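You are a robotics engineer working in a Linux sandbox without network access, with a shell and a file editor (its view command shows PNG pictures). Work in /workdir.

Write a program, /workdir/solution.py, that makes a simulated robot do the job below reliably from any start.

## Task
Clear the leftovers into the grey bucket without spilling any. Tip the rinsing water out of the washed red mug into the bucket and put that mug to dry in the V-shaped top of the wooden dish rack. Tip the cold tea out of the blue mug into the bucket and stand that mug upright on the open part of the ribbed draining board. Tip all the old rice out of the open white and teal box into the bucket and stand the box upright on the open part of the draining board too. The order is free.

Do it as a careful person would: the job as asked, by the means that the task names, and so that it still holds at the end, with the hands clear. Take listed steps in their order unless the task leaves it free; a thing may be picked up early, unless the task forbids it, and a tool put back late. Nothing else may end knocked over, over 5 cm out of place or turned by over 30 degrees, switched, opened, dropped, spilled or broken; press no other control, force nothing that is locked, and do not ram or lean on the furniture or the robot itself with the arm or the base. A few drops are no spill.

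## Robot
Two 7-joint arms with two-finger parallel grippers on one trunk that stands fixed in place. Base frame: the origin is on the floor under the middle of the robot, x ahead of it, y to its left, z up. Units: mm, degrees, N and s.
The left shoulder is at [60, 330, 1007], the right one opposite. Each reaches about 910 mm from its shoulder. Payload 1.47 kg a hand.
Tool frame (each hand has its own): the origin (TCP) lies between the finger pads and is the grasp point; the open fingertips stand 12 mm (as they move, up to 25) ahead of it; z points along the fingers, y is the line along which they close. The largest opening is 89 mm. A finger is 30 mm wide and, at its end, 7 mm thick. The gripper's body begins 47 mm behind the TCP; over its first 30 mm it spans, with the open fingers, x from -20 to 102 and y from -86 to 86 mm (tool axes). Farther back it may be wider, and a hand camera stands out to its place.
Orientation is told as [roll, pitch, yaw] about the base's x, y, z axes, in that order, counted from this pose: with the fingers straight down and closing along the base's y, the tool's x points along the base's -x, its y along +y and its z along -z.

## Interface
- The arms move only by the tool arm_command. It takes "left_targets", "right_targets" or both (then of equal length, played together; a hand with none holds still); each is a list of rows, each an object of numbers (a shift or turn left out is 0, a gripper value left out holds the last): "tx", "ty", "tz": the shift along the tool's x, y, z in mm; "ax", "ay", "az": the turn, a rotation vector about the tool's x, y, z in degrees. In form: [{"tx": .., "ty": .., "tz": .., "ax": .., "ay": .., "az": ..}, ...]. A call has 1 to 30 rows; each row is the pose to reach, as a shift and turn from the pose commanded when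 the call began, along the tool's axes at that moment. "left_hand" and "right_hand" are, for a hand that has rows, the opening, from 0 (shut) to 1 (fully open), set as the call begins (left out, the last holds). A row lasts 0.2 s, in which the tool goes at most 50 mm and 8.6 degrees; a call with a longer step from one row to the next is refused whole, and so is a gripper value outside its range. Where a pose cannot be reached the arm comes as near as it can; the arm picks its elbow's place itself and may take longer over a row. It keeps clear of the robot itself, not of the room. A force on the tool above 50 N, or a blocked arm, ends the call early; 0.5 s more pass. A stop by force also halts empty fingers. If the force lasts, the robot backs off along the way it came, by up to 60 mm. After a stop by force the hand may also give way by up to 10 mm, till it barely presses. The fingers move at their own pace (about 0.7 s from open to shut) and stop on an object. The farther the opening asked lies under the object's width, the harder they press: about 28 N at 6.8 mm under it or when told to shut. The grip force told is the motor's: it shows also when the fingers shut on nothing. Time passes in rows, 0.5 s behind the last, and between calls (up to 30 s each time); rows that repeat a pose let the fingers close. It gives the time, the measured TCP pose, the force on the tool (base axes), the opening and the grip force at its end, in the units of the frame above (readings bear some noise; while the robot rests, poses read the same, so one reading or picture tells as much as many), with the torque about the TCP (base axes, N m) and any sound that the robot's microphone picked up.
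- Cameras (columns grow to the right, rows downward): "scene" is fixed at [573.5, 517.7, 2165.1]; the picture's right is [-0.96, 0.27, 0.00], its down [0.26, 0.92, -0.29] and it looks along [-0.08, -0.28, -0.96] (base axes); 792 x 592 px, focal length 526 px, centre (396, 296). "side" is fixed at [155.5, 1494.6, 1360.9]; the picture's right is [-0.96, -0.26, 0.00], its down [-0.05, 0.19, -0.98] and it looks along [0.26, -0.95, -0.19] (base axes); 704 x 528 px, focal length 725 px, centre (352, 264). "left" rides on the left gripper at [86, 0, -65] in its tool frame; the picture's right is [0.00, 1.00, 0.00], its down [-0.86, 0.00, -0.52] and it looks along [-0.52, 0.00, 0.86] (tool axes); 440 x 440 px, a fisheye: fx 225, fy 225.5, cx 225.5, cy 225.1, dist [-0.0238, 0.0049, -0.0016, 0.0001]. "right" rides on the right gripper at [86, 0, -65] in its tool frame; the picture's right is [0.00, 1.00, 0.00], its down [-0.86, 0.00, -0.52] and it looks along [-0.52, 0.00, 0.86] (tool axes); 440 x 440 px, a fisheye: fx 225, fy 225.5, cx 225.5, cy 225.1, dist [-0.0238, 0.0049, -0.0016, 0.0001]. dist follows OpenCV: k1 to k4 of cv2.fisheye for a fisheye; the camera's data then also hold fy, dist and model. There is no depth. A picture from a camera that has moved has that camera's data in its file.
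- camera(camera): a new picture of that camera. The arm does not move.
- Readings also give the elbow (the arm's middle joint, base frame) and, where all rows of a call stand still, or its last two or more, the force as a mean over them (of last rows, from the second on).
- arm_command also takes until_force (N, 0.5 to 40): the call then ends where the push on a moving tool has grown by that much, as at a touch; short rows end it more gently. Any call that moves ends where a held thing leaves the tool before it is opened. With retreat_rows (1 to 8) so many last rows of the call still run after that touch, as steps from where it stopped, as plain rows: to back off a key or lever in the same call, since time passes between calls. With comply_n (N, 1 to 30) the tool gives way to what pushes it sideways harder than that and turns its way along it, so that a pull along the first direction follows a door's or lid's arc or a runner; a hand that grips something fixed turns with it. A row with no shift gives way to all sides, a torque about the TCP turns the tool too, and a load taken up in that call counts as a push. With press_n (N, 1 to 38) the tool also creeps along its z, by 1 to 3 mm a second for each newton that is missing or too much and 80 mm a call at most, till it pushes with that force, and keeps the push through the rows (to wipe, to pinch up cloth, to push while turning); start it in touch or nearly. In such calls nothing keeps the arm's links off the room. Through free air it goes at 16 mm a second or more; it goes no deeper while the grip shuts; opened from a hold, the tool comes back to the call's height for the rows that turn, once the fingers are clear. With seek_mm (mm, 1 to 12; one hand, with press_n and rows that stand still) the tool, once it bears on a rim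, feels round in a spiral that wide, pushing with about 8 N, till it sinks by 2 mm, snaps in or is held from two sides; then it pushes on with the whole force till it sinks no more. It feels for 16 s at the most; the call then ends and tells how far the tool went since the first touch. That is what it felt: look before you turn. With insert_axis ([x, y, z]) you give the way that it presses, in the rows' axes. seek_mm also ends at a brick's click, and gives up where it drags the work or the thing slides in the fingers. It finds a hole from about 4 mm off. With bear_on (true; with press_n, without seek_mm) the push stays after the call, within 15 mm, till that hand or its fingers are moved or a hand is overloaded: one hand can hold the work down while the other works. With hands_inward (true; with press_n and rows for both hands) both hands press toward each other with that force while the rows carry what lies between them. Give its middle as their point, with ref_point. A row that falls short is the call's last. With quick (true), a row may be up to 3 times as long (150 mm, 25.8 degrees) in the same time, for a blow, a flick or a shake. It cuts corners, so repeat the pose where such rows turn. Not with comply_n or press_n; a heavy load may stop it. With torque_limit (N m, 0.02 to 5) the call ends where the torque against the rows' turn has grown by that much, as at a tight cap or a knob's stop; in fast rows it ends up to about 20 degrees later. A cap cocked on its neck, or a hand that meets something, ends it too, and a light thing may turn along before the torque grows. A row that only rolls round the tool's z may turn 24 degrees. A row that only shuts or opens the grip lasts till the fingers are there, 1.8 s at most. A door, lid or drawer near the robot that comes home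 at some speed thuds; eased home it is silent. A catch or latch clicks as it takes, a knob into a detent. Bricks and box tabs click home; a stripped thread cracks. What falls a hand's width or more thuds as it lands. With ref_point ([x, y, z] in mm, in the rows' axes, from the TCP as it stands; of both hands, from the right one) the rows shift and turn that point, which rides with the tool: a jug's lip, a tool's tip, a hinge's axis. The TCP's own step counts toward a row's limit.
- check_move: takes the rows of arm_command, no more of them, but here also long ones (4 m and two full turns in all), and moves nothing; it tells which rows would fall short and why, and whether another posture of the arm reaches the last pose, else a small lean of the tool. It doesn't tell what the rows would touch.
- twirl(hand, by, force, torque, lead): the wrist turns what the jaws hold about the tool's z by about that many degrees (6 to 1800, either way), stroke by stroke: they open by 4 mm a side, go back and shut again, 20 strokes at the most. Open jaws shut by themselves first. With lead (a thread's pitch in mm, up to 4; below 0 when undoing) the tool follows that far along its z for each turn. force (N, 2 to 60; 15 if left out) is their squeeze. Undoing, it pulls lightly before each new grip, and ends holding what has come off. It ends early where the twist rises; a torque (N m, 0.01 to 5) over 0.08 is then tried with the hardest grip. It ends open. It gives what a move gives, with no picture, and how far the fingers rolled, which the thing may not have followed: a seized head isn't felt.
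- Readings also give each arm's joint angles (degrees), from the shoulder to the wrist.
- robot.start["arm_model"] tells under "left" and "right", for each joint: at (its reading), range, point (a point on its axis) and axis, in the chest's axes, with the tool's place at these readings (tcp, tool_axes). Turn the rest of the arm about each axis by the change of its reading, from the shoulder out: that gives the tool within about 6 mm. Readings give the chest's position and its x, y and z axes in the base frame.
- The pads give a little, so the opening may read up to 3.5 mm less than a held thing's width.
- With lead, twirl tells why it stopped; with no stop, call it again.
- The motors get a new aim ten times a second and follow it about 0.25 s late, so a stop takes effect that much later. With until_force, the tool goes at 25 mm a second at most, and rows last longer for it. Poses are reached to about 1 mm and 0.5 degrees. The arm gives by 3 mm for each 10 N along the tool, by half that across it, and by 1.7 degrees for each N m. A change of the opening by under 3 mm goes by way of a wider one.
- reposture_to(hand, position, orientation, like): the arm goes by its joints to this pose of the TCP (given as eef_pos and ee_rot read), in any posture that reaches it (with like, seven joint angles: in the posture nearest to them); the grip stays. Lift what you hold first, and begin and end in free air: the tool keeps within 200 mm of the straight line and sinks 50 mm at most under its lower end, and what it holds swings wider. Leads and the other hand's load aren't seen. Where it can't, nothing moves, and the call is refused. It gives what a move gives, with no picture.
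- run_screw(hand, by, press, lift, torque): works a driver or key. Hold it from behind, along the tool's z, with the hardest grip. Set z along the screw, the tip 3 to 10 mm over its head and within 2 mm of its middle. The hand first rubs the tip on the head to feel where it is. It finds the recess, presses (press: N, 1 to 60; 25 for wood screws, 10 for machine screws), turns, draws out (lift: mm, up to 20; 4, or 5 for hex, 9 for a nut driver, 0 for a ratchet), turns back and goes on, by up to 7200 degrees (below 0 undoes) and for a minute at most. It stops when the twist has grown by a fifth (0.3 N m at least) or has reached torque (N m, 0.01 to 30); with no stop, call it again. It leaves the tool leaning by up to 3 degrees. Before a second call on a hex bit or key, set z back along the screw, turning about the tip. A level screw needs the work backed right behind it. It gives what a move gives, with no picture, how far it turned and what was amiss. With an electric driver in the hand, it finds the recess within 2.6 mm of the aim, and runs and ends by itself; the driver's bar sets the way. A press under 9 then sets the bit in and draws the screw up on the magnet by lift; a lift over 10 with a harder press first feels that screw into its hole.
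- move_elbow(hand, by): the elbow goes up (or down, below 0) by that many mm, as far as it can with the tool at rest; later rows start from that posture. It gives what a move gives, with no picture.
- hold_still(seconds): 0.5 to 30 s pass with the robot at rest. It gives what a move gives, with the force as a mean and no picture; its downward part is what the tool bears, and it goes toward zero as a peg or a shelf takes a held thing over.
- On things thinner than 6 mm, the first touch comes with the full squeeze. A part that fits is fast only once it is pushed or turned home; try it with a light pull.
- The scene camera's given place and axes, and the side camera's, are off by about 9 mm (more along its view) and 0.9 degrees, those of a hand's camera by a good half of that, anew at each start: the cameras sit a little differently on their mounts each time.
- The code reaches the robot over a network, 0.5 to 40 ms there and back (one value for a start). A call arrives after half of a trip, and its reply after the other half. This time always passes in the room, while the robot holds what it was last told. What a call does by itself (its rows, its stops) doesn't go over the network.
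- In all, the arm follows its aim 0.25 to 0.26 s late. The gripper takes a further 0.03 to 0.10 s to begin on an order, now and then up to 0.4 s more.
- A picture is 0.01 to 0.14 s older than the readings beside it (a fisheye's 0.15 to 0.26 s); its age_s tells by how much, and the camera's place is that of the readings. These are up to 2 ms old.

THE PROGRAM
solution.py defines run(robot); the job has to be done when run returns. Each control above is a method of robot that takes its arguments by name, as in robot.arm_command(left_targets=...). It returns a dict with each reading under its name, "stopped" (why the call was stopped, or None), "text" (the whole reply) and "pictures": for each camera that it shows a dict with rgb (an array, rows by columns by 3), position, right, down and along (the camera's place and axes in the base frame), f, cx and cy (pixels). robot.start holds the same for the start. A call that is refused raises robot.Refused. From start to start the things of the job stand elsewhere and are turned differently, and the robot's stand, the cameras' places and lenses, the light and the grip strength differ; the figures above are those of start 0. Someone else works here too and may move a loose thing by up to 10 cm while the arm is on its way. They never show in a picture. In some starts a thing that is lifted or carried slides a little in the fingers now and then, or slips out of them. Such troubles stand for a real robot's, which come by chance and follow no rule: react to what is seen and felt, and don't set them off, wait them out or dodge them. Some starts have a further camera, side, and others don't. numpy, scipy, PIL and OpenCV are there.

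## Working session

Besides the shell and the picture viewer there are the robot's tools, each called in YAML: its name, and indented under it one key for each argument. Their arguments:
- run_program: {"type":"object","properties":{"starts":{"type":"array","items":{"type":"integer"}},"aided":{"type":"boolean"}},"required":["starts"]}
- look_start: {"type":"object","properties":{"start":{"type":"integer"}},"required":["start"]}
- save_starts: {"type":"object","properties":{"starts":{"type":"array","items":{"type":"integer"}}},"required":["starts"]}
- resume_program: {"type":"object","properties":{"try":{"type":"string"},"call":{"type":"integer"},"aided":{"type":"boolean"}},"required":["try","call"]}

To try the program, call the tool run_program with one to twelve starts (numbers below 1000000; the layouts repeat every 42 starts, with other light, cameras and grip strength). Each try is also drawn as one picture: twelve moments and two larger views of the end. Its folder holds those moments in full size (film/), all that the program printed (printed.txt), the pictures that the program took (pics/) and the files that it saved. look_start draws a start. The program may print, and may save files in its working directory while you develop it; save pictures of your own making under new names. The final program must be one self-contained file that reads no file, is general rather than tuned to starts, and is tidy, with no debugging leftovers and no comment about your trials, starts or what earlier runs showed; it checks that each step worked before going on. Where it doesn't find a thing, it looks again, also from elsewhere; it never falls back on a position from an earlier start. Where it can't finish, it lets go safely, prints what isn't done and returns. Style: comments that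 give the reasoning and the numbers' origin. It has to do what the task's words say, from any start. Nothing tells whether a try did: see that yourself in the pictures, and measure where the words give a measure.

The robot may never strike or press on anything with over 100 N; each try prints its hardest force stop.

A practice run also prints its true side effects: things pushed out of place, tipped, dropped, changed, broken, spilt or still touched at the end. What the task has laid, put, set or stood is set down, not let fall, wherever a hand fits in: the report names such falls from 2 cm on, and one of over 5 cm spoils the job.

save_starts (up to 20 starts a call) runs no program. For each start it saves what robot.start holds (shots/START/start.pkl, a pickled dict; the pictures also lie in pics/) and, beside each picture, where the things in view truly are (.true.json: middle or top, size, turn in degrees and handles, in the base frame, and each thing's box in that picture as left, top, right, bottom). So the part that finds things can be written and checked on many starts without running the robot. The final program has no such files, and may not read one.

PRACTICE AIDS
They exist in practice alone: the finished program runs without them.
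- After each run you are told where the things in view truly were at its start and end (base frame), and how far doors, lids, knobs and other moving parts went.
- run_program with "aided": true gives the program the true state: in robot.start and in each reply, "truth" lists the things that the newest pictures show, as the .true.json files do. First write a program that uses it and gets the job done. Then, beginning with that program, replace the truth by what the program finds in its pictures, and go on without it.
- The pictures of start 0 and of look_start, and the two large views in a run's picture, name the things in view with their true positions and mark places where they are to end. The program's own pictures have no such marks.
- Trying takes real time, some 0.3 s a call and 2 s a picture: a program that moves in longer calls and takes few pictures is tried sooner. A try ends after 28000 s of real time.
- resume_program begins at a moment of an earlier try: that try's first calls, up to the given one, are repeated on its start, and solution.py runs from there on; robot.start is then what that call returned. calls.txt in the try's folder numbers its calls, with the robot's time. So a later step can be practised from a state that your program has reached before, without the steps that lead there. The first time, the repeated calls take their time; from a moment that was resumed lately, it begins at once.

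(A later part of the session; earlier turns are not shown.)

```bash
cd /workdir && cat src/c_plan.py
```

```text
# --------------------------------------------------------------------------------------
# Planning: many candidate motions are played through at once, and the roomiest is taken
# --------------------------------------------------------------------------------------

STANDOFF = 95.0       # the hand looks from this far back along the fingers before it takes
LEAST_GAP = 4.0       # mm that every ball keeps from the room; 40 and more count as ample
CARRY_Z = BUCKET_RIM_Z + 40     # the foot of a carried thing clears the bucket and the mugs
MOST_DROOP = 1.0      # see Arm.droop
MOVING = ("take", "unseat", "hoist", "shift", "stand")
RACK_LEAN = 44.0      # the hand fits between the wings of the V at this lean, and little more
BEAM = 400            # candidates kept from one step of a plan to the next


class Candidates:
    """Motions being planned. Each has its waypoints, the first and the latest posture, its
    worst margin so far (0 to 1), a cost, and a hold: lean and roll of the hand, how far the
    TCP is short of the thing's axis, its height over the thing's foot, and the thing's
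    heading counted from the hand's."""

    def __init__(self, q, pose, hold):
        self.first, self.q, self.path, self.hold = q, q, pose[:, None], hold
        self.margin, self.cost = np.ones(len(q)), np.zeros(len(q))
        self.label = np.arange(len(q))

    def __len__(self):
        return len(self.q)

    def __getitem__(self, index):
        part = copy.copy(self)
        part.__dict__ = {key: value[index].copy() for key, value in self.__dict__.items()}
        return part

    @property
    def pose(self):
        return self.path[:, -1].copy()

    @property
    def merit(self):
        return self.margin - self.cost

    def best(self, count=1, each=None):
        """The best ones. With each, they stay varied, as what is awkward now may be the only way
        later: the holds and the elbow's sides take turns, and so do the labels, so many at a time."""
        def rank(kinds):
            return np.tril(kinds[:, None] == kinds).sum(1)
        order = np.argsort(-self.merit, kind="stable")
        if each and len(order) > count:
            kinds = np.column_stack([self.hold, np.round(self.q[:, 2] / 50)])
            kinds = np.unique(kinds[order], axis=0, return_inverse=True)[1].ravel()
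            order = order[np.argsort(rank(kinds), kind="stable")]
            order = order[np.argsort((rank(self.label[order]) - 1) // each, kind="stable")]
        return self[order[:count]]

    def branch(self, options):
        """Every candidate with every option; the options come back column by column."""
        return (self[np.repeat(np.arange(len(self)), len(options))],
                np.tile(options, (len(self), 1)).T)


@dataclass
class Plan:
    """The chosen motion: the posture it begins in, the hold, and each stage's waypoints."""
    posture: np.ndarray
    hold: np.ndarray
    merit: float
    stages: dict


def holding_pose(foot, heading, hold):
    """Pose of the hand when the held thing stands upright on foot."""
    point = foot - level(heading) * hold[:, 2:3] + Z * hold[:, 3:4]
    return np.column_stack([point, heading, hold[:, :2]])


def in_hand(points, hold):
    """A held thing's points in the tool frame."""
    pose = holding_pose(np.zeros(3), np.zeros(len(hold)), hold)
    return (points @ turn(Z, hold[:, 4]).transpose(0, 2, 1) - pose[:, None, :3]) @ tool_axes(pose)


def backed_off(pose, distance):
    pose = pose.copy()
    pose[..., :3] -= distance * tool_axes(pose)[..., 2]
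    return pose


def raised(pose, distance):
    pose = pose.copy()
    pose[..., 2] += distance
    return pose


def hinged(pose, hold, share):
    """A mug that has swung down in the fingers meets the V with the edge of its foot, which
    touches both wings 27 mm below its axis. A hand that goes round that edge to pose turns
    the mug level again. This is where it is with a share of that turn still to go."""
    sag = share * np.maximum(90 - RACK_LEAN - hold[..., :1], 0)
    back, up = hold[..., 3:4], hold[..., 2:3] + 27
    pose = pose.copy()
    pose[..., :3] += (level(pose[..., 3]) * (back * (1 - cosd(sag)) + up * sind(sag))
                      + Z * (back * sind(sag) - up * (1 - cosd(sag))))
    return pose


def carried_along(path, old, new):
    """Waypoints that were planned for something at one place, for it at another."""
    headings = path[:, 3] + wrap(new.yaw - old.yaw)
    return np.column_stack([new.outward(old.inward(path[:, :3])), headings, path[:, 4:]])


def leg_turn(start, end):
    """An upper bound of the angle through which the tool turns on a leg."""
    heading, lean, roll = np.moveaxis(end[..., 3:] - start[..., 3:], -1, 0)
    return np.hypot(np.abs(heading) + np.abs(roll), lean)


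def ball_gaps(a, radii_a, b, radii_b):
    """The least gap between two sets of balls, for each candidate."""
    square = (a * a).sum(-1)[..., None] + (b * b).sum(-1)[..., None, :] - 2 * a @ np.swapaxes(b, -1, -2)
    return (np.sqrt(np.abs(square)) - radii_a[:, None] - radii_b).min((1, 2))


def pouring_holds(thing):
    """Holds that leave the mouth free, and their costs. The gripper's body begins 47 mm
    behind the TCP, which limits how deep a thing can be taken at each lean. A mug's handle
    has to pass between the fingers; for the rack it points at the hand, so that it ends on
    top, and the fingers stay short of the axis, so that the mug meets the V before they do."""
    if not thing.is_mug:
        holds = np.array([(lean, 0, 30, height, twist) for lean, height in ((62, 133), (70, 122), (78, 108))
                          for twist in (0, 180)], float)
        return holds, (holds[:, 3] - 108) / 100
    twists = np.arange(140, 221, 10)
    if not thing.to_rack:
        twists = np.r_[twists[::2], np.arange(-45, 46, 15)]
    holds = mesh([46], [0], [7 if thing.to_rack else 4], [MUG_HEIGHT - 19], twists)
    return holds, (wrap(2 * holds[:, 4]) / 170) ** 2


def moving_holds(thing):
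    """Holds from above, which need little room but would be in the way of a stream. A mug
    with no room for a finger on one side is pinched by its wall on another."""
    if thing.is_mug:
        twists = np.r_[np.arange(-40, 41, 20), np.arange(140, 221, 20)]
        by_wall = mesh([0], [-90, 90], [MUG_RADIUS - 2], [MUG_HEIGHT - 20], np.arange(-120, 121, 30))
        holds = np.vstack([mesh([0, 20, 36], [0], [0], [MUG_HEIGHT - 22], twists), by_wall])
    else:
        holds = np.vstack([mesh([0, 10], [0], [-24, 0, 24], [BOX_HEIGHT - 34], [0, 180]),
                           mesh([20, 40], [0], [36], [BOX_HEIGHT - 32], [0, 180])])
    return holds, np.where(pinches(holds), 0.5, (wrap(2 * holds[:, 4]) / 200) ** 2)


def pinches(hold):
    return np.abs(hold[..., 1]) == 90


class Planner:
    """Plans for one arm, while the other one stands still. Plans made before a grasp need
    some margin, so that they can still be adapted once the thing is in the hand."""

    def __init__(self, arm, room, other_balls, least_margin, rng):
        self.arm, self.room, self.other = arm, room, other_balls
        self.least_margin, self.rng = least_margin, rng

    def gaps(self, q, load=None, skip=(), low=False):
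        """Least distance of arm, hand and load (points in the tool frame) from the room and
        the robot. With low, the load and the fingers may touch what they are set on, and the
        load may go straight up or down however near its neighbours stand."""
        centres, radii, tcp, tool = self.arm.balls(q)
        free = len(radii) - FINGER_BALLS if low else None
        if load is not None:
            centres = np.concatenate([centres, load @ tool.transpose(0, 2, 1) + tcp[:, None]], 1)
            radii = np.r_[radii, np.full(load.shape[1], -14.0 if low else 3.0)]

        def part(begin, end=None):
            return centres[:, begin:end], radii[begin:end]
        (moving, size), (high, high_size) = part(SHOULDER), part(SHOULDER, free)
        found = [(self.room.distance(moving, skip) - size).min(1),
                 (self.room.counter_distance(high) - high_size).min(1),
                 # The robot keeps clear of itself by leaving the path, so it gets a wider berth.
                 ball_gaps(*part(WRIST), *part(0, UPPER_ARM + 1)) - 15,
                 ball_gaps(*part(len(LINK_BALLS) + 1), *part(UPPER_ARM, WRIST)) - 15,
                 ball_gaps(moving, size, *self.other) - 35]
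        if "rack" in skip:
            # Inside the V there is never much room; 3 mm have to count as ample.
            found.append(12 * (self.room.rack_distance(high) - high_size).min(1) + LEAST_GAP)
        return np.min(found, 0)

    def rate(self, ways, pose, rounds, load=None, skip=(), low=False):
        """Moves every candidate to its pose and tells which of them are still sound."""
        q, miss, freedom = self.arm.solve(ways.q, pose, rounds)
        limit = np.minimum(q - self.arm.low, self.arm.high - q).min(1)
        gap = self.gaps(q, load, skip, low)
        # Near a joint's stop or a singular posture the arm swings its elbow unforeseeably.
        # The margin is full at 40 mm from the room and 24 degrees from the stops.
        margin = np.min([(gap - LEAST_GAP) / 36, (limit - 3) / 21, (freedom - 0.06) / 0.13], 0)
        ways.q, ways.margin = q, np.minimum(ways.margin, margin)
        return (margin > self.least_margin) & (miss < 3)

    def advance(self, ways, to, thing=None, skip=(), low=False):
        """Adds a straight leg to the candidates and drops those that cannot go it."""
        if not len(ways):
            return ways
        ways = ways[:]
        load = None if thing is None else in_hand(thing.points, ways.hold)
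        skip = (*skip, thing.name) if thing else skip
        start = ways.pose
        ways.path = np.concatenate([ways.path, to[:, None]], 1)
        steps = np.ceil(np.maximum(np.linalg.norm(to[:, :3] - start[:, :3], axis=1) / 35,
                                   leg_turn(start, to) / 14)).clip(1)
        alive = np.ones(len(ways), bool)
        for step in range(1, int(steps.max()) + 1):
            on = np.flatnonzero(alive & (steps >= step))
            if not len(on):
                break
            part = ways[on]
            pose = start[on] + (to[on] - start[on]) * (step / steps[on, None])
            alive[on] = self.rate(part, pose, 2, None if load is None else load[on], skip, low)
            ways.cost[on] += np.abs(part.q - ways.q[on]).max(1) / 2500
            ways.q[on], ways.margin[on] = part.q, part.margin
        return ways[alive]

    def bearing(self, points):
        reach = points - self.arm.shoulder
        return np.degrees(np.arctan2(reach[..., 1], reach[..., 0]))

    def hand_gaps(self, pose, skip=()):
        """A quick test of the hand alone, before any posture is sought."""
        centres = HAND_BALLS[:, :3] @ tool_axes(pose).transpose(0, 2, 1) + pose[:, None, :3]
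        return (self.room.distance(centres, skip) - HAND_BALLS[:, 3]).min(1)

    def postures(self, pose, hold, skip=()):
        """Candidates that begin at these poses, with the elbow up and to either side."""
        seeds = mesh([-60, -30, 0, 30, 60], [-120, 0, 120])
        index = np.repeat(np.flatnonzero(self.hand_gaps(pose, skip) > LEAST_GAP), len(seeds))
        swivel, wrist = np.tile(seeds, (len(index) // len(seeds), 1)).T
        ways = Candidates(np.zeros((len(index), 7)), pose[index], hold[index])
        if not len(ways):
            return ways
        pose, ones, sense = ways.pose, np.ones(len(index)), self.arm.axes[0, 2]
        bearing = self.bearing(backed_off(pose, 250)[:, :3])
        q = np.column_stack([sense * (bearing + swivel), 5 * ones, -sense * swivel, 95 * ones,
                             0 * ones, 75 - pose[:, 4], wrist])
        ways.q, miss, _ = self.arm.solve(q, pose, 14)
        ways.label = index
        ways = ways[miss < 3]
        # Seeds that have led to one posture count once.
        ways = ways[np.unique(np.column_stack([ways.label, np.round(ways.q[:, [0, 4, 6]] / 20)]),
                              axis=0, return_index=True)[1]]
        if len(ways):
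            ways = ways[self.rate(ways, ways.pose, 1, skip=skip)]
            ways.cost += 0.6 * (self.arm.droop(ways.q) > MOST_DROOP)
        ways.first = ways.q
        return ways

    def route(self, start, goal):
        """Postures that lead the empty hand from start to goal, or None. Two via postures are
        improved at random, trading the way's length against coming within 50 mm of anything."""
        best = np.linspace(start, goal, 4)
        share = np.linspace(0, 1, 11)[1:, None]
        at_ends = self.gaps(best[[0, 3]])
        for spread in (0, 30, 25, 18, 10, 6):
            ways = np.tile(best, (100 if spread else 1, 1, 1))
            ways[1:, 1:3] += spread * self.rng.normal(size=(len(ways) - 1, 2, 7))
            ways[1:, 1:3] = np.clip(ways[1:, 1:3], self.arm.low + 10, self.arm.high - 10)
            ways[1:, 1:3, 3] = np.clip(ways[1:, 1:3, 3], 45, 160)
            legs = np.diff(ways, axis=1)
            passed = (ways[:, :3, None] + share * legs[:, :, None]).reshape(-1, 7)
            gap, droop = self.gaps(passed).reshape(-1, 3, 10), self.arm.droop(passed).reshape(-1, 3, 10)
            length = np.linalg.norm(legs * (1, 1, 1, 1, 0.6, 0.6, 0.4), axis=2)
            toll = (np.maximum(50 - gap, 0) ** 2 / 80 + 3 * (droop > MOST_DROOP)).mean(2)
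            cost = (length * (1 + toll)).sum(1) + 100 * np.maximum(12 - gap.min((1, 2)), 0)
            best, least = ways[cost.argmin()], gap[cost.argmin()].min()
            if spread == 0 and least > min(35, at_ends.min() - 2) and droop.max() < MOST_DROOP:
                return best[3:]
        return best[1:] if least > min(12, at_ends.min()) - 2 else None

    # The stages of a job. Each takes candidates as the stage before has left them.

    def take(self, thing, ways):
        """From the standoff along the fingers to the thing."""
        return self.advance(ways, backed_off(ways.pose, -STANDOFF), skip=(thing.name,)).best(2 * BEAM, each=4)

    def unseat(self, thing, ways):
        """A short lift, so that the hold is checked before the thing goes any higher."""
        return self.advance(ways, raised(ways.pose, 50), thing, low=True)

    def lift(self, thing, ways):
        """Straight up to the carrying height."""
        pose = ways.pose
        pose[:, 2] = CARRY_Z + ways.hold[:, 3]
        return self.advance(ways, pose, thing, low=True).best(BEAM, each=3)

    def to_bucket(self, thing, ways):
        """Level to over the bucket, with the hand pointing about away from the shoulder."""
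        bucket = self.room.bucket.point
        ways, (veer,) = ways.branch(mesh([-50, -25, 0, 25, 50]))
        heading = ways.pose[:, 3] + wrap(self.bearing(bucket) + veer - ways.pose[:, 3])
        foot = bucket + Z * (CARRY_Z - COUNTER_Z) - level(heading) * 15
        return self.advance(ways, holding_pose(foot, heading, ways.hold), thing).best(BEAM, each=4)

    def tip(self, thing, ways):
        """A roll of the hand while it comes nearly level. The hand stays above the mouth and
        the lip is on its far side, so nothing runs over it. That takes a hand that leans,
        and the pads have to be on the wall, not on the rim or the flaps. The more it leans,
        the less it has to roll, and the less the weight swings the thing between the pads."""
        ways = ways[(ways.hold[:, 0] > 10) & (ways.hold[:, 3] < thing.highest_hold)]
        ways, (side, lean) = ways.branch(mesh([-1, 1], [72, 84]))
        ways.cost += (84 - lean) / 80
        grip = ways.hold[:, 0]
        lean = np.maximum(lean, thing.tilt + 1 - grip)
        roll = side * np.degrees(np.arccos(np.clip(
            (cosd(thing.tilt) - cosd(grip) * cosd(lean)) / (sind(grip) * sind(lean)), -1, 1)))
        return self.swing(thing, ways, lean, roll).best(BEAM // 2, each=3)

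    def right(self, thing, ways):
        """Back upright."""
        return self.swing(thing, ways, ways.hold[:, 0], ways.hold[:, 1])

    def swing(self, thing, ways, lean, roll):
        """Turns the hand in four legs. The mouth stays over the bucket's middle, a little to
        the side that the stream leaves, and nothing comes within 35 mm of the rim's height."""
        ways.aim = np.column_stack([lean, roll])
        for legs_left in (4, 3, 2, 1):
            if not len(ways):
                break
            pose = ways.pose
            pose[:, 4:] += (ways.aim - pose[:, 4:]) / legs_left
            axes = tool_axes(pose).transpose(0, 2, 1)
            foot, mouth = np.moveaxis(in_hand(np.array([0 * Z, thing.height * Z]), ways.hold) @ axes, 1, 0)
            lowest = np.minimum((in_hand(thing.points, ways.hold) @ axes)[..., 2].min(1),
                                ((HAND_BALLS[:, :3] @ axes)[..., 2] - HAND_BALLS[:, 3]).min(1))
            pose[:, :3] = self.room.bucket.point - mouth - 30 * (mouth - foot) / thing.height
            pose[:, 2] = BUCKET_RIM_Z + 35 - lowest
            ways = self.advance(ways, pose, thing)
        return ways

    def free_spots(self, thing, middle, half, step):
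        """Feet and headings with the thing inside a rectangle of the sink's frame and clear of
        all else, and costs for coming near the border or a neighbour."""
        spots = mesh(*(np.arange(-(h // step), h // step + 1) * step + m for m, h in zip(middle, half)),
                     [0], np.arange(-180, 180, 15))
        body = spots[:, None, :3] + thing.points @ turn(Z, spots[:, 3]).transpose(0, 2, 1)
        inside = (half - np.abs(body[:, thing.points[:, 2] == 0, :2] - middle)).min((1, 2))
        spots, body, inside = spots[inside > 4], body[inside > 4], inside[inside > 4]
        gap = self.room.distance(self.room.sink.outward(body), (thing.name,)).min(1)
        costs = np.maximum(22 - inside, 0) / 70 + np.maximum(45 - gap, 0) / 70
        spots, costs = spots[gap > 12], costs[gap > 12]
        return self.room.sink.outward(spots[:, :3]), spots[:, 3] + self.room.sink.yaw, costs

    def across(self, thing, ways):
        """Level to above ways.down, if need be after drawing back from the tap."""
        ways, (back,) = ways.branch(mesh([0, 70]))
        ways.cost += back / 700
        pose = ways.pose
        pose[:, :3] -= back[:, None] * level(self.room.sink.yaw)
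        ways = self.advance(ways, pose, thing)
        above = np.column_stack([ways.down[:, :2], ways.pose[:, 2], ways.down[:, 3:]])
        return self.advance(ways, above, thing)

    def to_spots(self, thing, ways, feet, yaws, costs):
        """Level to over one of the spots. Hands that point away from the shoulder reach best,
        so a spread of those is tried."""
        ways, (spot,) = ways.best(30, each=1).branch(mesh(np.arange(len(feet))))
        spot = spot.astype(int)
        heading = ways.pose[:, 3] + wrap(yaws[spot] - ways.hold[:, 4] - ways.pose[:, 3])
        ways.cost += costs[spot]
        ways.down = holding_pose(feet[spot], heading, ways.hold)
        rank = (np.abs(wrap(heading - self.bearing(feet[spot]))) / 200 - ways.merit
                + 0.3 * self.rng.random(len(spot)))
        ways = ways[np.argsort(rank)[:8 * BEAM]]
        if len(ways):
            ways = ways[np.minimum(self.hand_gaps(ways.down, (thing.name,)), self.hand_gaps(
                backed_off(ways.down, STANDOFF), (thing.name,))) > 2 * LEAST_GAP][:BEAM]
        return self.across(thing, ways)

    def to_board(self, thing, ways):
        """The first of two things goes to the far corner, to leave room for the second."""
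        feet, yaws, costs = self.free_spots(thing, BOARD_MIDDLE, BOARD_HALF, 16)
        if any(not (other.done or other.to_rack or other is thing) for other in self.room.things):
            costs += 0.5 - (self.room.sink.inward(feet)[:, :2] - BOARD_MIDDLE) @ (0.9, -0.4) / 130
        return self.to_spots(thing, ways, feet, yaws, costs)

    def to_rack(self, thing, ways):
        """The mug is laid along the V, handle up and mouth toward the robot."""
        rack = self.room.rack
        ways, (along, front) = ways.best(60, each=2).branch(mesh([-105, -75, -45, -15], [0, 90]))
        now, (short, height), ones = ways.pose, ways.hold[:, 2:4].T, np.ones(len(ways))
        seat = np.column_stack([along - (height - MUG_HEIGHT / 2), SEAT[0] * ones,
                                SEAT[1] + np.maximum(short, 7)])
        ways.down = np.column_stack([rack.outward(seat), now[:, 3] + wrap(rack.yaw - now[:, 3]),
                                     RACK_LEAN * ones, now[:, 5] + wrap(180 - now[:, 5])])
        ways.cost += np.maximum(-75 - along, 0) / 300
        # The mug is to pass the near wing's edge even if it should swing down on the way.
        ways.over = hinged(ways.down, ways.hold, 1)
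        ways.over[:, 2] = ways.down[:, 2] + 150
        # Up first, as that wing is higher than the bucket, and perhaps round the tap's front.
        up = now.copy()
        up[:, :2] += (ways.down[:, :2] - now[:, :2]) * 0.3 - level(rack.yaw)[:2] * front[:, None]
        up[:, 2] = ways.over[:, 2]
        up[:, 4] = (now[:, 4] + RACK_LEAN) / 2
        ways = self.advance(ways, up, thing)
        return self.advance(ways, ways.over, thing)

    def stand(self, thing, ways, skip=()):
        """Down, and back along the fingers."""
        ways = self.advance(ways, ways.down, thing, skip, low=True)
        return self.advance(ways, backed_off(ways.pose, STANDOFF), None, (*skip, thing.name), low=True)

    def lay(self, thing, ways):
        """Down into the V, on a way that leaves room to level a mug that has swung."""
        for share in (1, 0.5):
            ways = self.advance(ways, hinged(ways.down, ways.hold, share), thing, ("rack",), low=True)
        return self.stand(thing, ways, ("rack",))

    def hoist(self, thing, ways):
        """Stays just off the worktop, or rises over the neighbours."""
        ways, (high,) = ways.branch(mesh([0, 1]))
        ways.cost += 0.1 * high
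        ways.label = 2 * ways.label + high
        pose = ways.pose
        pose[:, 2] = np.where(high, CARRY_Z + ways.hold[:, 3], pose[:, 2])
        return self.advance(ways, pose, thing, low=True)

    def shift(self, thing, ways):
        """To one of the thing's better places, turning either way."""
        ways, (x, y, yaw, cost) = ways.best(40, each=2).branch(thing.better_places)
        ways.cost += cost
        heading = ways.pose[:, 3] + wrap(yaw - ways.hold[:, 4] - ways.pose[:, 3])
        ways.down = holding_pose(np.column_stack([x, y, np.full_like(x, COUNTER_Z)]), heading, ways.hold)
        ways, (extra,) = ways.branch(mesh([-360, 0, 360]))
        ways.down[:, 3] += extra
        ways = ways[np.abs(ways.down[:, 3] - ways.pose[:, 3]) < 230]
        return self.across(thing, ways)

    def play(self, thing, ways, stages):
        """The candidates that get through the stages, and where each stage ends in their paths."""
        ends = [0]
        for stage in stages:
            if len(ways):
                ways = getattr(self, stage)(thing, ways)
            ends.append(ways.path.shape[1] - 1)
        return ways, ends

    def choose(self, thing, ways, stages):
        """The best plan that gets through the stages, or None."""
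        ways, ends = self.play(thing, ways, stages)
        if not len(ways):
            return None
        best = ways.best()
        return Plan(best.first[0], best.hold[0], best.merit[0],
                    {stage: best.path[0, a:b + 1] for stage, a, b in zip(stages, ends, ends[1:])})

    def standoffs(self, thing, feet, yaws, holds, costs):
        """Candidates that are about to take the thing in these holds."""
        grasp = holding_pose(feet, wrap(yaws - holds[:, 4]), holds)
        ways = self.postures(backed_off(grasp, STANDOFF), holds, (thing.name,))
        ways.cost += costs[ways.label]
        return ways

    def from_place(self, thing, holds, costs, stages, near):
        """A plan for the thing where it stands, if possible from a posture like near."""
        ways = self.standoffs(thing, thing.place.point, thing.place.yaw, holds, costs)
        ways.cost += np.minimum(np.abs(ways.q - near).max(1), 60) / 400
        return self.choose(thing, ways, stages)

    def direct(self, thing, near):
        """All that is left to do with the thing, in one hold."""
        return self.from_place(thing, *pouring_holds(thing), thing.stages, near)

    def regrasp(self, thing, near):
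        """Sets the thing down turned and shifted, so that it can then be done in one hold."""
        feet, yaws, costs = self.free_spots(thing, *thing.home, 40)
        holds, _ = pouring_holds(thing)
        holds = holds[wrap(2 * holds[:, 4]) == 0]
        spot, hold = mesh(np.arange(len(feet)), np.arange(len(holds))).astype(int).T
        veer = np.abs(wrap(yaws[spot] - holds[hold, 4] - self.bearing(feet[spot])))
        way = np.linalg.norm(feet[spot] - thing.place.point, axis=1)
        costs = costs[spot] + way / 1000
        # Where it stands now will not do, however well the spot beside it seems to.
        unchanged = (way < 30) & (np.abs(wrap(yaws[spot] - thing.place.yaw)) < 20)
        keep = np.argsort(costs + veer / 100 + 0.4 * self.rng.random(len(spot)) + 10 * unchanged)[:250]
        spot = spot[keep]
        ways = self.standoffs(thing, feet[spot], yaws[spot], holds[hold[keep]], costs[keep])
        ways = self.play(thing, ways, thing.stages)[0].best(20, each=1)
        spot = spot[ways.label]
        thing.better_places = np.column_stack([feet[spot, :2], yaws[spot], 1 - ways.merit])
        return self.from_place(thing, *moving_holds(thing), MOVING, near) if len(ways) else None

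    def open_places(self, thing):
        """Places with much room round them, toward the front, where the walls and the tap are far."""
        feet, yaws, costs = self.free_spots(thing, *thing.home, 30)
        costs += np.linalg.norm(self.room.sink.inward(feet)[:, :2] - thing.home[0] + (30, 0), axis=1) / 200
        keep = np.argsort(costs + 0.3 * self.rng.random(len(costs)))[:50]
        return np.column_stack([feet[keep, :2], yaws[keep], costs[keep]])

    def clear(self, thing, near):
        """Only gets the thing out of a corner, so that more can be done with it afterward."""
        places = self.open_places(thing)
        thing.better_places = places[np.linalg.norm(places[:, :2] - thing.place.point[:2], axis=1) > 40]
        return self.from_place(thing, *moving_holds(thing), MOVING, near)

    def viewpoint(self, target, near, avoid):
        """A posture in which the camera has the target a little above the picture's middle,
        and is not where it has looked from before (avoid); None if there is none. A slanting
        view shows the walls as well as the mouth, and a folded arm cannot move on freely."""
        headings = self.bearing(target) + np.arange(-60, 61, 20)
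        heading, lean, distance = mesh(headings, [25, 45, 65], [260, 340]).T
        pose = np.column_stack([np.zeros((len(lean), 3)), heading, lean, 0 * lean])
        axes = tool_axes(pose)
        eye = target - distance[:, None] * (axes @ (-sind(15), 0, cosd(15)))
        pose[:, :3] = eye - axes @ CAMERA_PLACE
        ways = self.postures(pose, np.zeros((len(pose), 5)))
        ways.cost += (np.abs(ways.q - near).max(1) / 300 + np.maximum(ways.q[:, 3] - 130, 0) / 30
                      + np.maximum(45 - lean[ways.label], 0) / 60)
        for place in avoid:
            ways.cost += np.maximum(1.5 - np.linalg.norm(eye[ways.label] - place, axis=1) / 120, 0)
        return ways.best().q[0] if len(ways) else None
```

```bash
cd /workdir && cat src/d_see.py
```

```text
# --------------------------------------------------------------------------------------
# Seeing: shapes of known size are moved about until they match the hand cameras' pictures
# --------------------------------------------------------------------------------------

COLOURS = ("red", "blue", "teal", "wood", "dark")
# A match's agreement runs from 0 (chance) to 1. Blur, grain and hidden parts leave a true match
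# 0.3 to 0.7 of it; the least that counts lies between that and what clutter gives the same shape.
LEAST_AGREEMENT = {"fingers": 0.4, "sink": 0.45, "bucket": 0.2, "rack": 0.35, "mug": 0.18, "box": 0.29,
                   "moved bucket": 0.42, "moved rack": 0.25, "lying mug": 0.22, "load": 0.25}


def soft(value, middle, width):
    """Goes from 0 to 1 as the value passes the middle."""
    return 0.5 + 0.5 * np.tanh((value - middle) / width)


def colour_maps(rgb):
    """How much each pixel is of each of the COLOURS. Ratios of the channels do not change
    with the light, and the cast is taken from the palest pixels, which are the white sink
    and the white gripper."""
    light = np.log(cv2.GaussianBlur(rgb.astype(np.float32), (0, 0), 0.7) + 8)
    warm, cool, value = light[..., 0] - light[..., 1], light[..., 2] - light[..., 1], light.mean(-1)
    white = np.percentile(value, 93)
    pale = (value > white - 0.5) & (np.hypot(warm, cool) < 0.2)
    if pale.any():
        warm, cool = warm - np.median(warm[pale]), cool - np.median(cool[pale])
    return np.dstack([
        soft(warm + 0.9 * cool, 0.15, 0.08) * soft(warm, 0.25, 0.08),
        soft(cool, 0.1, 0.05) * soft(-warm, 0.14, 0.06),
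        soft(-warm - 2.5 * np.abs(cool), 0.15, 0.1),
        soft(-cool, 0.17, 0.06) * soft(warm, 0.08, 0.04),
        1 - soft(value, white - 0.85, 0.15)]).astype(np.float32)


def edge_field(rgb, scale):
    """Each pixel's edge as a complex number of length up to 1 with twice the angle of its
    gradient, so that both polarities agree and mere texture averages out."""
    smooth = cv2.GaussianBlur(np.sqrt(rgb.astype(np.float32)), (0, 0), 0.8 * scale)
    gradient = scale * (np.gradient(smooth, axis=1) + 1j * np.gradient(smooth, axis=0))
    return (gradient ** 2).sum(-1) / ((np.abs(gradient) ** 2).sum(-1) + 0.35)


class View:
    """A fisheye picture and the camera's pose, ready for matching."""
    DIRECTIONS = 16

    def __init__(self, picture, eye, axes, of="room"):
        """Left out are the black corners, and the gripper unless the view is of its "fingers".
        A view of its "load" leaves out only its body, and is so near that edges are broad."""
        self.picture, self.eye, self.axes = picture, eye, axes
        rgb = np.asarray(picture["rgb"])
        row, column = np.indices(rgb.shape[:2])
        row, column = row - picture["cy"], column - picture["cx"]
        lit = cv2.erode((rgb.max(-1) > 5).astype(np.uint8), np.ones((3, 3)))
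        usable = (lit | (np.hypot(row, column) < 215)) & (np.hypot(row, column) < 240)
        if of != "fingers":
            usable = usable & (row < (138 if of == "load" else 120))
        if of == "room":
            usable = usable & ((row < 32 + 2 * np.maximum(np.abs(column) - 125, 0)) | (np.abs(column) < 68))
        self.usable = usable.astype(np.float32)
        self.field = edge_field(rgb, 2.0 if of == "load" else 1.0) * self.usable
        self.colours = dict(zip(COLOURS, cv2.split(colour_maps(rgb))))
        self.spread = {}

    def edges(self, radius):
        """For each direction, stacked one under the other: how strong an edge runs that way
        within so many pixels. To save memory, -1 to 1 are kept as the bytes 0 to 254."""
        if radius not in self.spread:
            disc = cv2.getStructuringElement(cv2.MORPH_ELLIPSE, (2 * radius + 1,) * 2)
            layers = [(-self.field * np.exp(-2j * np.pi * k / self.DIRECTIONS)).real.astype(np.float32)
                      for k in range(self.DIRECTIONS)]
            layers = [cv2.dilate(cv2.GaussianBlur(layer, (0, 0), 0.8), disc) for layer in layers]
            layers = [cv2.blur(layer, (radius | 1,) * 2) for layer in layers]
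            self.spread[radius] = cv2.convertScaleAbs(np.vstack(layers), alpha=127, beta=127)
        return self.spread[radius]

    def project(self, points):
        """Pixels as complex numbers, by OpenCV's fisheye model."""
        x, y, z = np.moveaxis(((points - self.eye) @ self.axes).astype(np.float32), -1, 0)
        off = np.hypot(x, y) + 1e-6
        angle = np.minimum(np.arctan2(off, z), 1.6)
        lens, square = self.picture, angle * angle
        k = np.asarray(lens["dist"], np.float32)
        scale = angle * (1 + square * (k[0] + square * (k[1] + square * (k[2] + square * k[3])))) / off
        return x * scale * lens["f"] + lens["cx"] + 1j * (y * scale * lens["fy"] + lens["cy"])

    def without(self, points):
        """The same picture, blind to what lies in the outline of these points."""
        pixels = self.project(points)
        hull = cv2.convexHull(np.column_stack([pixels.real, pixels.imag]).round().astype(np.int32))
        rest = copy.copy(self)
        rest.usable = cv2.erode(cv2.fillConvexPoly(self.usable.copy(), hull, 0), np.ones((3, 3)))
        return rest

    @staticmethod
    def sample(image, pixels):
        columns, rows = pixels.real.astype(np.float32), pixels.imag.astype(np.float32)
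        return cv2.remap(image, columns, rows, cv2.INTER_LINEAR)

    def match(self, shape, axes, origins, slack):
        """For a batch of poses of the shape: the sum of its probes' agreements and how many of
        them are in view, both weighted. Edges may be off by slack mm."""
        distance = np.linalg.norm(self.eye - origins - axes @ shape[0].points.mean(0), axis=1)
        slack_pixels = slack * self.picture["f"] / np.median(distance)
        radius = min((0, 1, 2, 3, 5, 8), key=lambda r: abs(r - slack_pixels))
        eyes = rotate(axes.transpose(0, 2, 1), self.eye - origins)
        total, seen = np.zeros(len(axes)), np.zeros(len(axes))
        for probes in shape:
            points = probes.points @ axes.transpose(0, 2, 1) + origins[:, None]
            pixels = self.project(points)
            weight = self.sample(self.usable, pixels) * probes.weight / len(probes.points)
            sight = eyes[:, None] - probes.points
            sight /= np.linalg.norm(sight, axis=-1, keepdims=True)
            if probes.inside:
                rise = (probes.inside.height - probes.points[:, 2:]) / np.maximum(sight[..., 2:], 0.01)
                weight = weight * probes.inside.in_mouth(probes.points + sight * rise)
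            if probes.colour:
                agreement = probes.sign * self.sample(self.colours[probes.colour], pixels)
            else:
                along = self.project(points + probes.tangents @ axes.transpose(0, 2, 1)) - pixels
                layer = np.round(np.angle(along) / np.pi * self.DIRECTIONS) % self.DIRECTIONS
                agreement = self.sample(self.edges(radius), pixels + 1j * layer * len(self.usable)) / 127 - 1
                # An edge that points at the camera is short in the picture, and counts less.
                length = np.sqrt(1.001 - (sight * probes.tangents).sum(-1) ** 2)
                weight, sight = weight * length, sight / length[..., None]
            if probes.normals is not None:
                facing = (sight * probes.normals).sum(-1)
                shown = 1.5 - 6 * np.abs(facing) if probes.outline else 4 * facing - 0.2
                weight = weight * np.clip(shown, 0, 1)
            total += (weight * agreement).sum(1)
            seen += weight.sum(1) * (probes.sign > 0)
        return total, seen


@dataclass
class Probes:
    """Points of a shape that should lie on an edge along their tangents, or have a colour
    (with sign -1 it counts against them). With normals they count only when seen from that
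    side or, as the outline of a round wall, when the sight grazes them. Those inside a thing
    count only when seen through its mouth."""
    points: np.ndarray
    tangents: np.ndarray = None
    colour: str = None
    sign: float = 1.0
    normals: np.ndarray = None
    weight: float = 1.0
    outline: bool = False
    inside: Thing = None


def strokes(lines, spacing):
    """Evenly spaced points on straight lines, and their directions."""
    points, tangents = [], []
    for start, end in np.array(lines, float):
        length = np.linalg.norm(end - start)
        count = max(round(length / spacing), 1)
        points.append(start + (np.arange(count)[:, None] + 0.5) / count * (end - start))
        tangents.append(np.tile((end - start) / length, (count, 1)))
    return np.vstack(points), np.vstack(tangents)


def circle(radius, z, count, **options):
    return Probes(ring(radius, z, count), np.cross(Z, ring(1, 0, count)), **options)


def rate_poses(shape, views, axes, origins, slack):
    """Mean agreement over the views. A little weight on no agreement keeps a barely seen
    pose from winning."""
    total, seen = np.zeros((2, len(axes)))
    for begin in range(0, len(axes), 1000):
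        part = slice(begin, begin + 1000)
        for view in views:
            agreement, count = view.match(shape, axes[part], origins[part], slack)
            total[part] += agreement
            seen[part] += count
    return total / (seen + 0.2 * sum(probes.weight for probes in shape if probes.sign > 0))


def fit(shape, views, pose_of, grid, steps, count=8):
    """The parameters that match best, with their agreement, best first. The grid is searched
    with slack for its steps in mm, which come first; then its highest peaks are climbed in
    ever smaller steps."""
    steps = np.array(steps, float)
    scores = rate_poses(shape, views, *pose_of(grid), 0.5 * steps[:2].max())
    peaks = []
    for _ in range(count):
        peaks.append(grid[scores.argmax()])
        scores[(np.abs(grid - peaks[-1]) <= 1.5 * steps).all(1)] = -np.inf
    peaks, each = np.array(peaks), np.arange(count)
    around = mesh(*[[0, -1, 1] if step else [0] for step in steps]) * steps
    for scale, slack in ((0.5, 0.3), (0.25, 0.15), (0.12, 0), (0.05, 0)):
        for _ in range(8):
            trials = peaks[:, None] + scale * around
            scores = rate_poses(shape, views, *pose_of(np.vstack(trials)), slack * steps[:2].max())
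            scores = scores.reshape(count, -1)
            pick = scores.argmax(1)
            peaks, scores = trials[each, pick], scores[each, pick]
            if not pick.any():
                break
    order = np.argsort(-scores)
    return peaks[order], scores[order]


def upright(places):
    """Poses from rows of x, y and heading, standing on the worktop."""
    return turn(Z, places[:, 2]), np.column_stack([places[:, :2], np.full(len(places), COUNTER_Z)])


def camera_shift(pictures):
    """How far the camera sits from its nominal place, in its own axes, going by where it sees
    the open fingers. They are black and the same in all pictures, so they stand out in the
    brightest value of each pixel. The mount's error in angle is mostly taken up too."""
    picture = dict(pictures[0], rgb=np.max([one["rgb"] for one in pictures], 0))
    outline = np.array([((-12, 44.4, 11.4), (12, 44.4, 11.4)), ((-14.5, 44.4, 8), (-14.5, 44.4, -16)),
                        ((15, 47.5, 11.1), (15, 50.5, 11.1)), ((15, 51.65, 10), (15, 51.65, 0)),
                        ((15, 52.7, -5), (15, 52.7, -20))])
    fingers = [Probes(*strokes(np.vstack([outline, outline * (1, -1, 1)]), 1.5))]
    grid = mesh(np.arange(-12, 13, 1.5), np.arange(-12, 13, 1.5), np.arange(-21, 22, 3))
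    shifts, scores = fit(fingers, [View(picture, CAMERA_PLACE, CAMERA_AXES, of="fingers")],
                         lambda rows: (np.tile(np.eye(3), (len(rows), 1, 1)), -rows @ CAMERA_AXES.T),
                         grid, (1.5, 1.5, 3))
    NOTE("shift", shifts[0], scores[0])
    return shifts[0] if scores[0] > LEAST_AGREEMENT["fingers"] else np.zeros(3)


def wall(radius, heights, count, inside=False):
    """Points on a round wall, and their normals."""
    points = np.vstack([ring(radius, z, count) for z in heights])
    return dict(points=points, normals=points * (1, 1, 0) / (-radius if inside else radius))


def wall_outline(heights):
    """The two upright edges that a mug's wall shows from any side."""
    points = wall(MUG_RADIUS, heights, 16)
    return Probes(**points, tangents=np.tile(Z, (16 * len(heights), 1)), outline=True, weight=5)


def mug_shape(colour):
    """Glazed in its colour outside, and white on the rim and inside."""
    return [Probes(**wall(MUG_RADIUS, (30, 60, 84), 12), colour=colour, weight=3),
            circle(MUG_RADIUS - 0.5, MUG_HEIGHT - 1, 28, weight=2), circle(MUG_RADIUS - 3, MUG_HEIGHT, 20),
            wall_outline((25, 55, 80)),
            Probes(**wall(MUG_RADIUS - 3, (84,), 12, inside=True), colour=colour, sign=-1),
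            Probes(**wall(MUG_RADIUS - 3, (84,), 12, inside=True), colour="wood", sign=-1)]


def handle_shape(colour):
    """A glazed bow, 13 mm wide."""
    bow = np.array([(42, 0, 77), (54, 0, 79), (66, 0, 73), (72, 0, 60),
                    (69, 0, 45), (58, 0, 30), (42, 0, 20)])
    points, tangents = strokes(np.stack([bow[:-1], bow[1:]], 1), 4)
    sides = np.vstack([points + 6.5 * Y, points - 6.5 * Y])
    return [Probes(points, colour=colour), Probes(sides, np.vstack([tangents, tangents]), weight=0.7)]


def rectangle(length, width, z):
    corners = np.array([(1, 1, 0), (-1, 1, 0), (-1, -1, 0), (1, -1, 0)]) * (length / 2, width / 2, 0) + z * Z
    return np.stack([corners, np.roll(corners, -1, 0)], 1)


def box_shape():
    """White, with a teal band at the foot of its wide faces. The flaps lean in, so the dark
    opening is smaller than the body."""
    def faces(along, across, heights):
        wide = mesh(along, [-1, 1], heights)
        narrow = mesh([-1, 1], across, heights)
        return dict(points=np.vstack([wide, narrow]) * (BOX_FACES[0] / 2, BOX_FACES[1] / 2, 1),
                    normals=np.vstack([wide * Y, narrow * X]))
    foot, along = strokes(rectangle(*BOX_FACES, 1), 14)
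    rim, round_rim = strokes(rectangle(*BOX_MOUTH, BOX_HEIGHT + 1), 8)
    return [Probes(rim, round_rim, normals=Z, weight=2.5),
            Probes(rim, round_rim, normals=np.cross(round_rim, Z)),
            Probes(foot, along, normals=np.cross(along, Z)),
            Probes(**faces([-1, 1], [-1, 1], [25, 60, 95, 125]), tangents=np.tile(Z, (32, 1)), weight=3),
            Probes(**faces([-0.8, 0, 0.8], [-0.5, 0.5], [90, 140]), colour="wood", sign=-1, weight=3),
            Probes(**faces([-0.8, 0.8], [], [10, 30, 50]), colour="teal", weight=1.5)]


def sink_shape():
    """The white sink's front and left edges, against the wooden worktop."""
    def border(inset):
        return strokes([((inset, -950, 4), (inset, -inset, 4)), ((inset, -inset, 4), (420, -inset, 4))], 18)
    left = strokes([((10, 0, 4), (330, 0, 4))], 12)
    return [Probes(*border(0)), Probes(*left, weight=0.5), Probes(border(16)[0], colour="wood", sign=-1),
            Probes(border(-16)[0], colour="wood"), Probes(left[0] + 16 * Y, colour="wood", weight=0.5),
            Probes(left[0] - 16 * Y, colour="wood", sign=-1, weight=0.5)]


def bucket_shape():
    """Both edges of the rim, and the shade inside."""
    rim = BUCKET_RIM_Z - COUNTER_Z
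    return [circle(BUCKET_RADIUS, rim, 60), circle(BUCKET_RADIUS - 6, rim, 60),
            Probes(ring(BUCKET_RADIUS - 30, rim, 24), colour="dark", weight=0.3)]


def rack_shape():
    """The outer edges of the rails, the frames at both ends, and free space round them."""
    def rails(*places):
        return strokes([((-175, y, z), (195, y, z)) for y, z in places], 14)

    def frames(x):
        return strokes([((x, -30, 168), (x, -125, 270))], 10)
    front = strokes([((-197, 110, 25), (-197, -120, 262)), ((-182, 25, 150), (-182, 130, 238))], 14)[0]
    return [Probes(*rails((190, 79), (141, 238)), weight=3), Probes(*rails((-130, 274))),
            Probes(*frames(-203), weight=0.5), Probes(*frames(-191), weight=0.5),
            Probes(*frames(207), weight=0.3),
            Probes(rails((180, 75), (132, 234), (-120, 262))[0], colour="wood"),
            Probes(front, colour="wood", weight=0.5),
            Probes(rails((204, 79), (-145, 290))[0], colour="wood", sign=-1),
            Probes(np.vstack([frames(-222)[0], frames(232)[0]]), colour="wood", sign=-1, weight=0.5)]


def search(shape, views, middle, half, step, yaws=(0,), yaw_step=0):
    """The best places for a shape on the worktop, within a square and among the headings,
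    with their agreements."""
    reach = np.arange(-(half // step), half // step + 1) * step
    grid = mesh(middle[0] + reach, middle[1] + reach, yaws)
    found, scores = fit(shape, views, upright, grid, (step, step, yaw_step))
    return [Place(*one) for one in found], scores


def handle_heading(colour, views, place):
    """Where the mug's colour sticks out of its body's outline, and how much of the handle shows
    there. A handle that the body hides says nothing, so the sum counts and not the mean."""
    body = place.outward(np.vstack([ring(MUG_RADIUS + 2, z, 24) for z in (0, MUG_HEIGHT)]))
    yaws = np.arange(-180, 180, 1.5)
    poses = upright(mesh([place.x], [place.y], yaws))
    glaze, sides = (sum(view.without(body).match([probes], *poses, 0)[0] for view in views)
                    for probes in handle_shape(colour))
    pick = (glaze + sides).argmax()
    return yaws[pick], glaze[pick]


def proof_needed(thing, place):
    """Chance hardly ever puts the best match just where the thing was last seen, so three
    quarters of the usual agreement will do there."""
    return 0.75 if thing.place is not None and place.apart(thing.place) < 12 else 1.0


def find_mug(thing, views, middle, half):
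    """Rim and outline tell a mug, and the glaze on its wall or its handle tells which one."""
    shape, found = mug_shape(thing.colour), []
    for place, score in zip(*search(shape, views, middle, half, 7)):
        place.yaw, handle = handle_heading(thing.colour, views, place)
        pose = np.eye(3)[None], place.point[None]
        glaze = handle + sum(view.match(shape[:1], *pose, 0)[0][0] for view in views)
        found.append((score + 0.1 * min(glaze, 1), place, score, glaze, handle))
    _, place, score, glaze, handle = max(found, key=lambda one: one[0])
    NOTE("find", thing.name, place, score, glaze, handle)
    mouth = [Probes(np.vstack([ring(radius, MUG_HEIGHT, 12) for radius in (12, 26)]), colour=thing.colour)]
    if rate_poses(mouth, views, np.eye(3)[None], place.point[None], 0)[0] > 0.3:
        # Glaze where the mouth should be: the mug has fallen on its side.
        return None
    if handle < 0.08:
        # A hidden handle is where it was, unless the mug has been moved.
        if thing.place is None or place.apart(thing.place) > 10:
            return None
        place.yaw = thing.place.yaw
    return place if score > LEAST_AGREEMENT["mug"] * proof_needed(thing, place) and glaze > 0.25 else None


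def find_box(thing, views, middle, half):
    """It looks the same after half a turn, so the heading nearer to the last one is given."""
    (place, *_), (score, *_) = search(box_shape(), views, middle, half, 10, np.arange(0, 180, 10), 10)
    NOTE("find", thing.name, place, score)
    if thing.place is not None:
        place.yaw = thing.place.yaw + wrap(2 * (place.yaw - thing.place.yaw)) / 2
    return place if score > LEAST_AGREEMENT["box"] * proof_needed(thing, place) else None


def find_thing(thing, views, middle, half):
    """Where the thing stands upright, or None."""
    return (find_mug if thing.is_mug else find_box)(thing, views, middle, half)


def find_sink(views):
    """Its front left corner lies before the robot's left shoulder."""
    (place, *_), (score, *_) = search(sink_shape(), views, (300, 410), 160, 12, np.arange(-8, 9, 2), 2)
    NOTE("sink", place, score)
    return place if score > LEAST_AGREEMENT["sink"] else None


def find_bucket(views, middle, half):
    (place, *_), (score, *_) = search(bucket_shape(), views, middle, half, 7)
    NOTE("bucket", place, score)
    return place if score > LEAST_AGREEMENT["bucket"] else None


def find_rack(views, middle, half):
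    (place, *_), (score, *_) = search(rack_shape(), views, middle, half, 10, np.arange(-30, 31, 3), 3)
    NOTE("rack", place, score)
    return place if score > LEAST_AGREEMENT["rack"] else None


def track(shape, view, place, places, steps, least_score, least_shift):
    """The new place of something that has been moved, or None. Much of it is hidden when the
    hand is over it, so a new place has to fit well, and clearly better than the old one."""
    best = fit(shape, [view], upright, places, steps)[0][0]
    old, new = rate_poses(shape, [view], *upright(np.array([(place.x, place.y, place.yaw), best])), 3)
    NOTE("track", best - (place.x, place.y, place.yaw), old, new)
    moved = place.apart(Place(*best)) > least_shift or abs(best[2] - place.yaw) > 4
    return Place(*best) if moved and new > max(old + 0.12, least_score) else None


def track_bucket(view, room):
    """The basin leaves it little room to move in."""
    offsets = mesh(np.arange(-42, 43, 7), np.arange(-77, 78, 7), [0])
    places = room.sink.outward(BASIN_MIDDLE + offsets) * (1, 1, 0)
    return track(bucket_shape(), view, room.bucket, places, (7, 7, 0), LEAST_AGREEMENT["moved bucket"], 20)


def track_rack(view, rack):
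    """From just over the V its ends are out of sight, and a shift along it does no harm."""
    offsets = mesh([0], np.arange(-105, 106, 5), np.arange(-20, 21, 2))
    places = np.column_stack([rack.outward(offsets)[:, :2], rack.yaw + offsets[:, 2]])
    return track(rack_shape(), view, rack, places, (0, 5, 2), LEAST_AGREEMENT["moved rack"], 12)


def lies_in_rack(thing, views, rack):
    """Whether the mug is seen lying along the V, down in its seat."""
    def lying(seats):
        axes = turn(Z, rack.yaw + seats[:, 3]) @ turn(Y, -90.0)
        return axes, rack.outward(seats[:, :3]) - axes[..., 2] * MUG_HEIGHT / 2
    around = np.arange(-12, 13, 6)
    grid = mesh(np.arange(-170, 171, 6), SEAT[0] + around, SEAT[1] + around, [0])
    seats, scores = fit(mug_shape(thing.colour), views, lying, grid, (6, 6, 6, 6))
    NOTE("lying", seats[0], scores[0])
    return scores[0] > LEAST_AGREEMENT["lying mug"] and np.hypot(*(seats[0, 1:3] - SEAT)) < 20


def inside_shape(thing):
    """What shows of a held thing, whose mouth faces the camera. The mouth alone would fit
    two tilts; the bottom, or the wall where that is hidden, tells them apart."""
    if thing.is_mug:
        glaze, *_, lining, _ = mug_shape(thing.colour)
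        return [circle(MUG_RADIUS - 0.5, MUG_HEIGHT - 1, 48, weight=2), glaze, lining,
                circle(MUG_RADIUS - 5, 16, 24, weight=2, inside=thing), wall_outline((20, 45, 70))]
    mouth = rectangle(*BOX_MOUTH_NEAR, BOX_HEIGHT + 1)
    bottom = rectangle(BOX_FACES[0] - 3, BOX_FACES[1] - 3, 14)
    return [Probes(*strokes(mouth, 4), weight=2), Probes(*strokes(mouth[1::2], 4)),
            Probes(*strokes(bottom, 8), weight=1.2, inside=thing)]


def measure_hold(thing, view, tcp, axes, hold):
    """The hold as it is now, or None. Between flat pads a thing can only slide and swing in
    their plane; a sideways shift is fitted too, to take up the camera's error."""
    def holds(rows):
        return np.column_stack([rows[:, 2], 0 * rows[:, 2], rows[:, :2], np.full(len(rows), hold[4])])

    def held(rows):
        pose = holding_pose(np.zeros(3), np.zeros(len(rows)), holds(rows))
        turned = axes @ tool_axes(pose).transpose(0, 2, 1)
        return turned, tcp - rotate(turned, pose[:, :3]) + rows[:, 3:] * axes[:, 1]
    before, steps = np.array([[*hold[[2, 3, 0]], 0]]), (3, 3, 4, 1.5)
    grid = before + mesh(np.arange(-24, 25, 3), np.arange(-21, 49, 3), np.arange(-48, 49, 4), [0])
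    shape = inside_shape(thing)
    fits = fit(shape, [view], held, before, steps, count=1), fit(shape, [view], held, grid, steps)
    rows, scores = map(np.concatenate, zip(*fits))
    # A thing's inner edges can mimic its mouth, so a big change has to fit clearly better.
    # The mouth's other tilt shows as a big slide and a big swing at once, which is least likely.
    # And farther along than the grid goes, the pads would not have it any more.
    change = np.abs(rows - before)
    both = np.minimum(change[:, :2].max(1), change[:, 2])
    pick = (scores - np.minimum(change.max(1) / 200, 0.12) - (both / 70) ** 2 - (change[:, 0] > 25)).argmax()
    NOTE("hold", holds(rows)[pick], scores[pick], scores[0], scores[1])
    return holds(rows)[pick] if scores[pick] > LEAST_AGREEMENT["load"] else None
```

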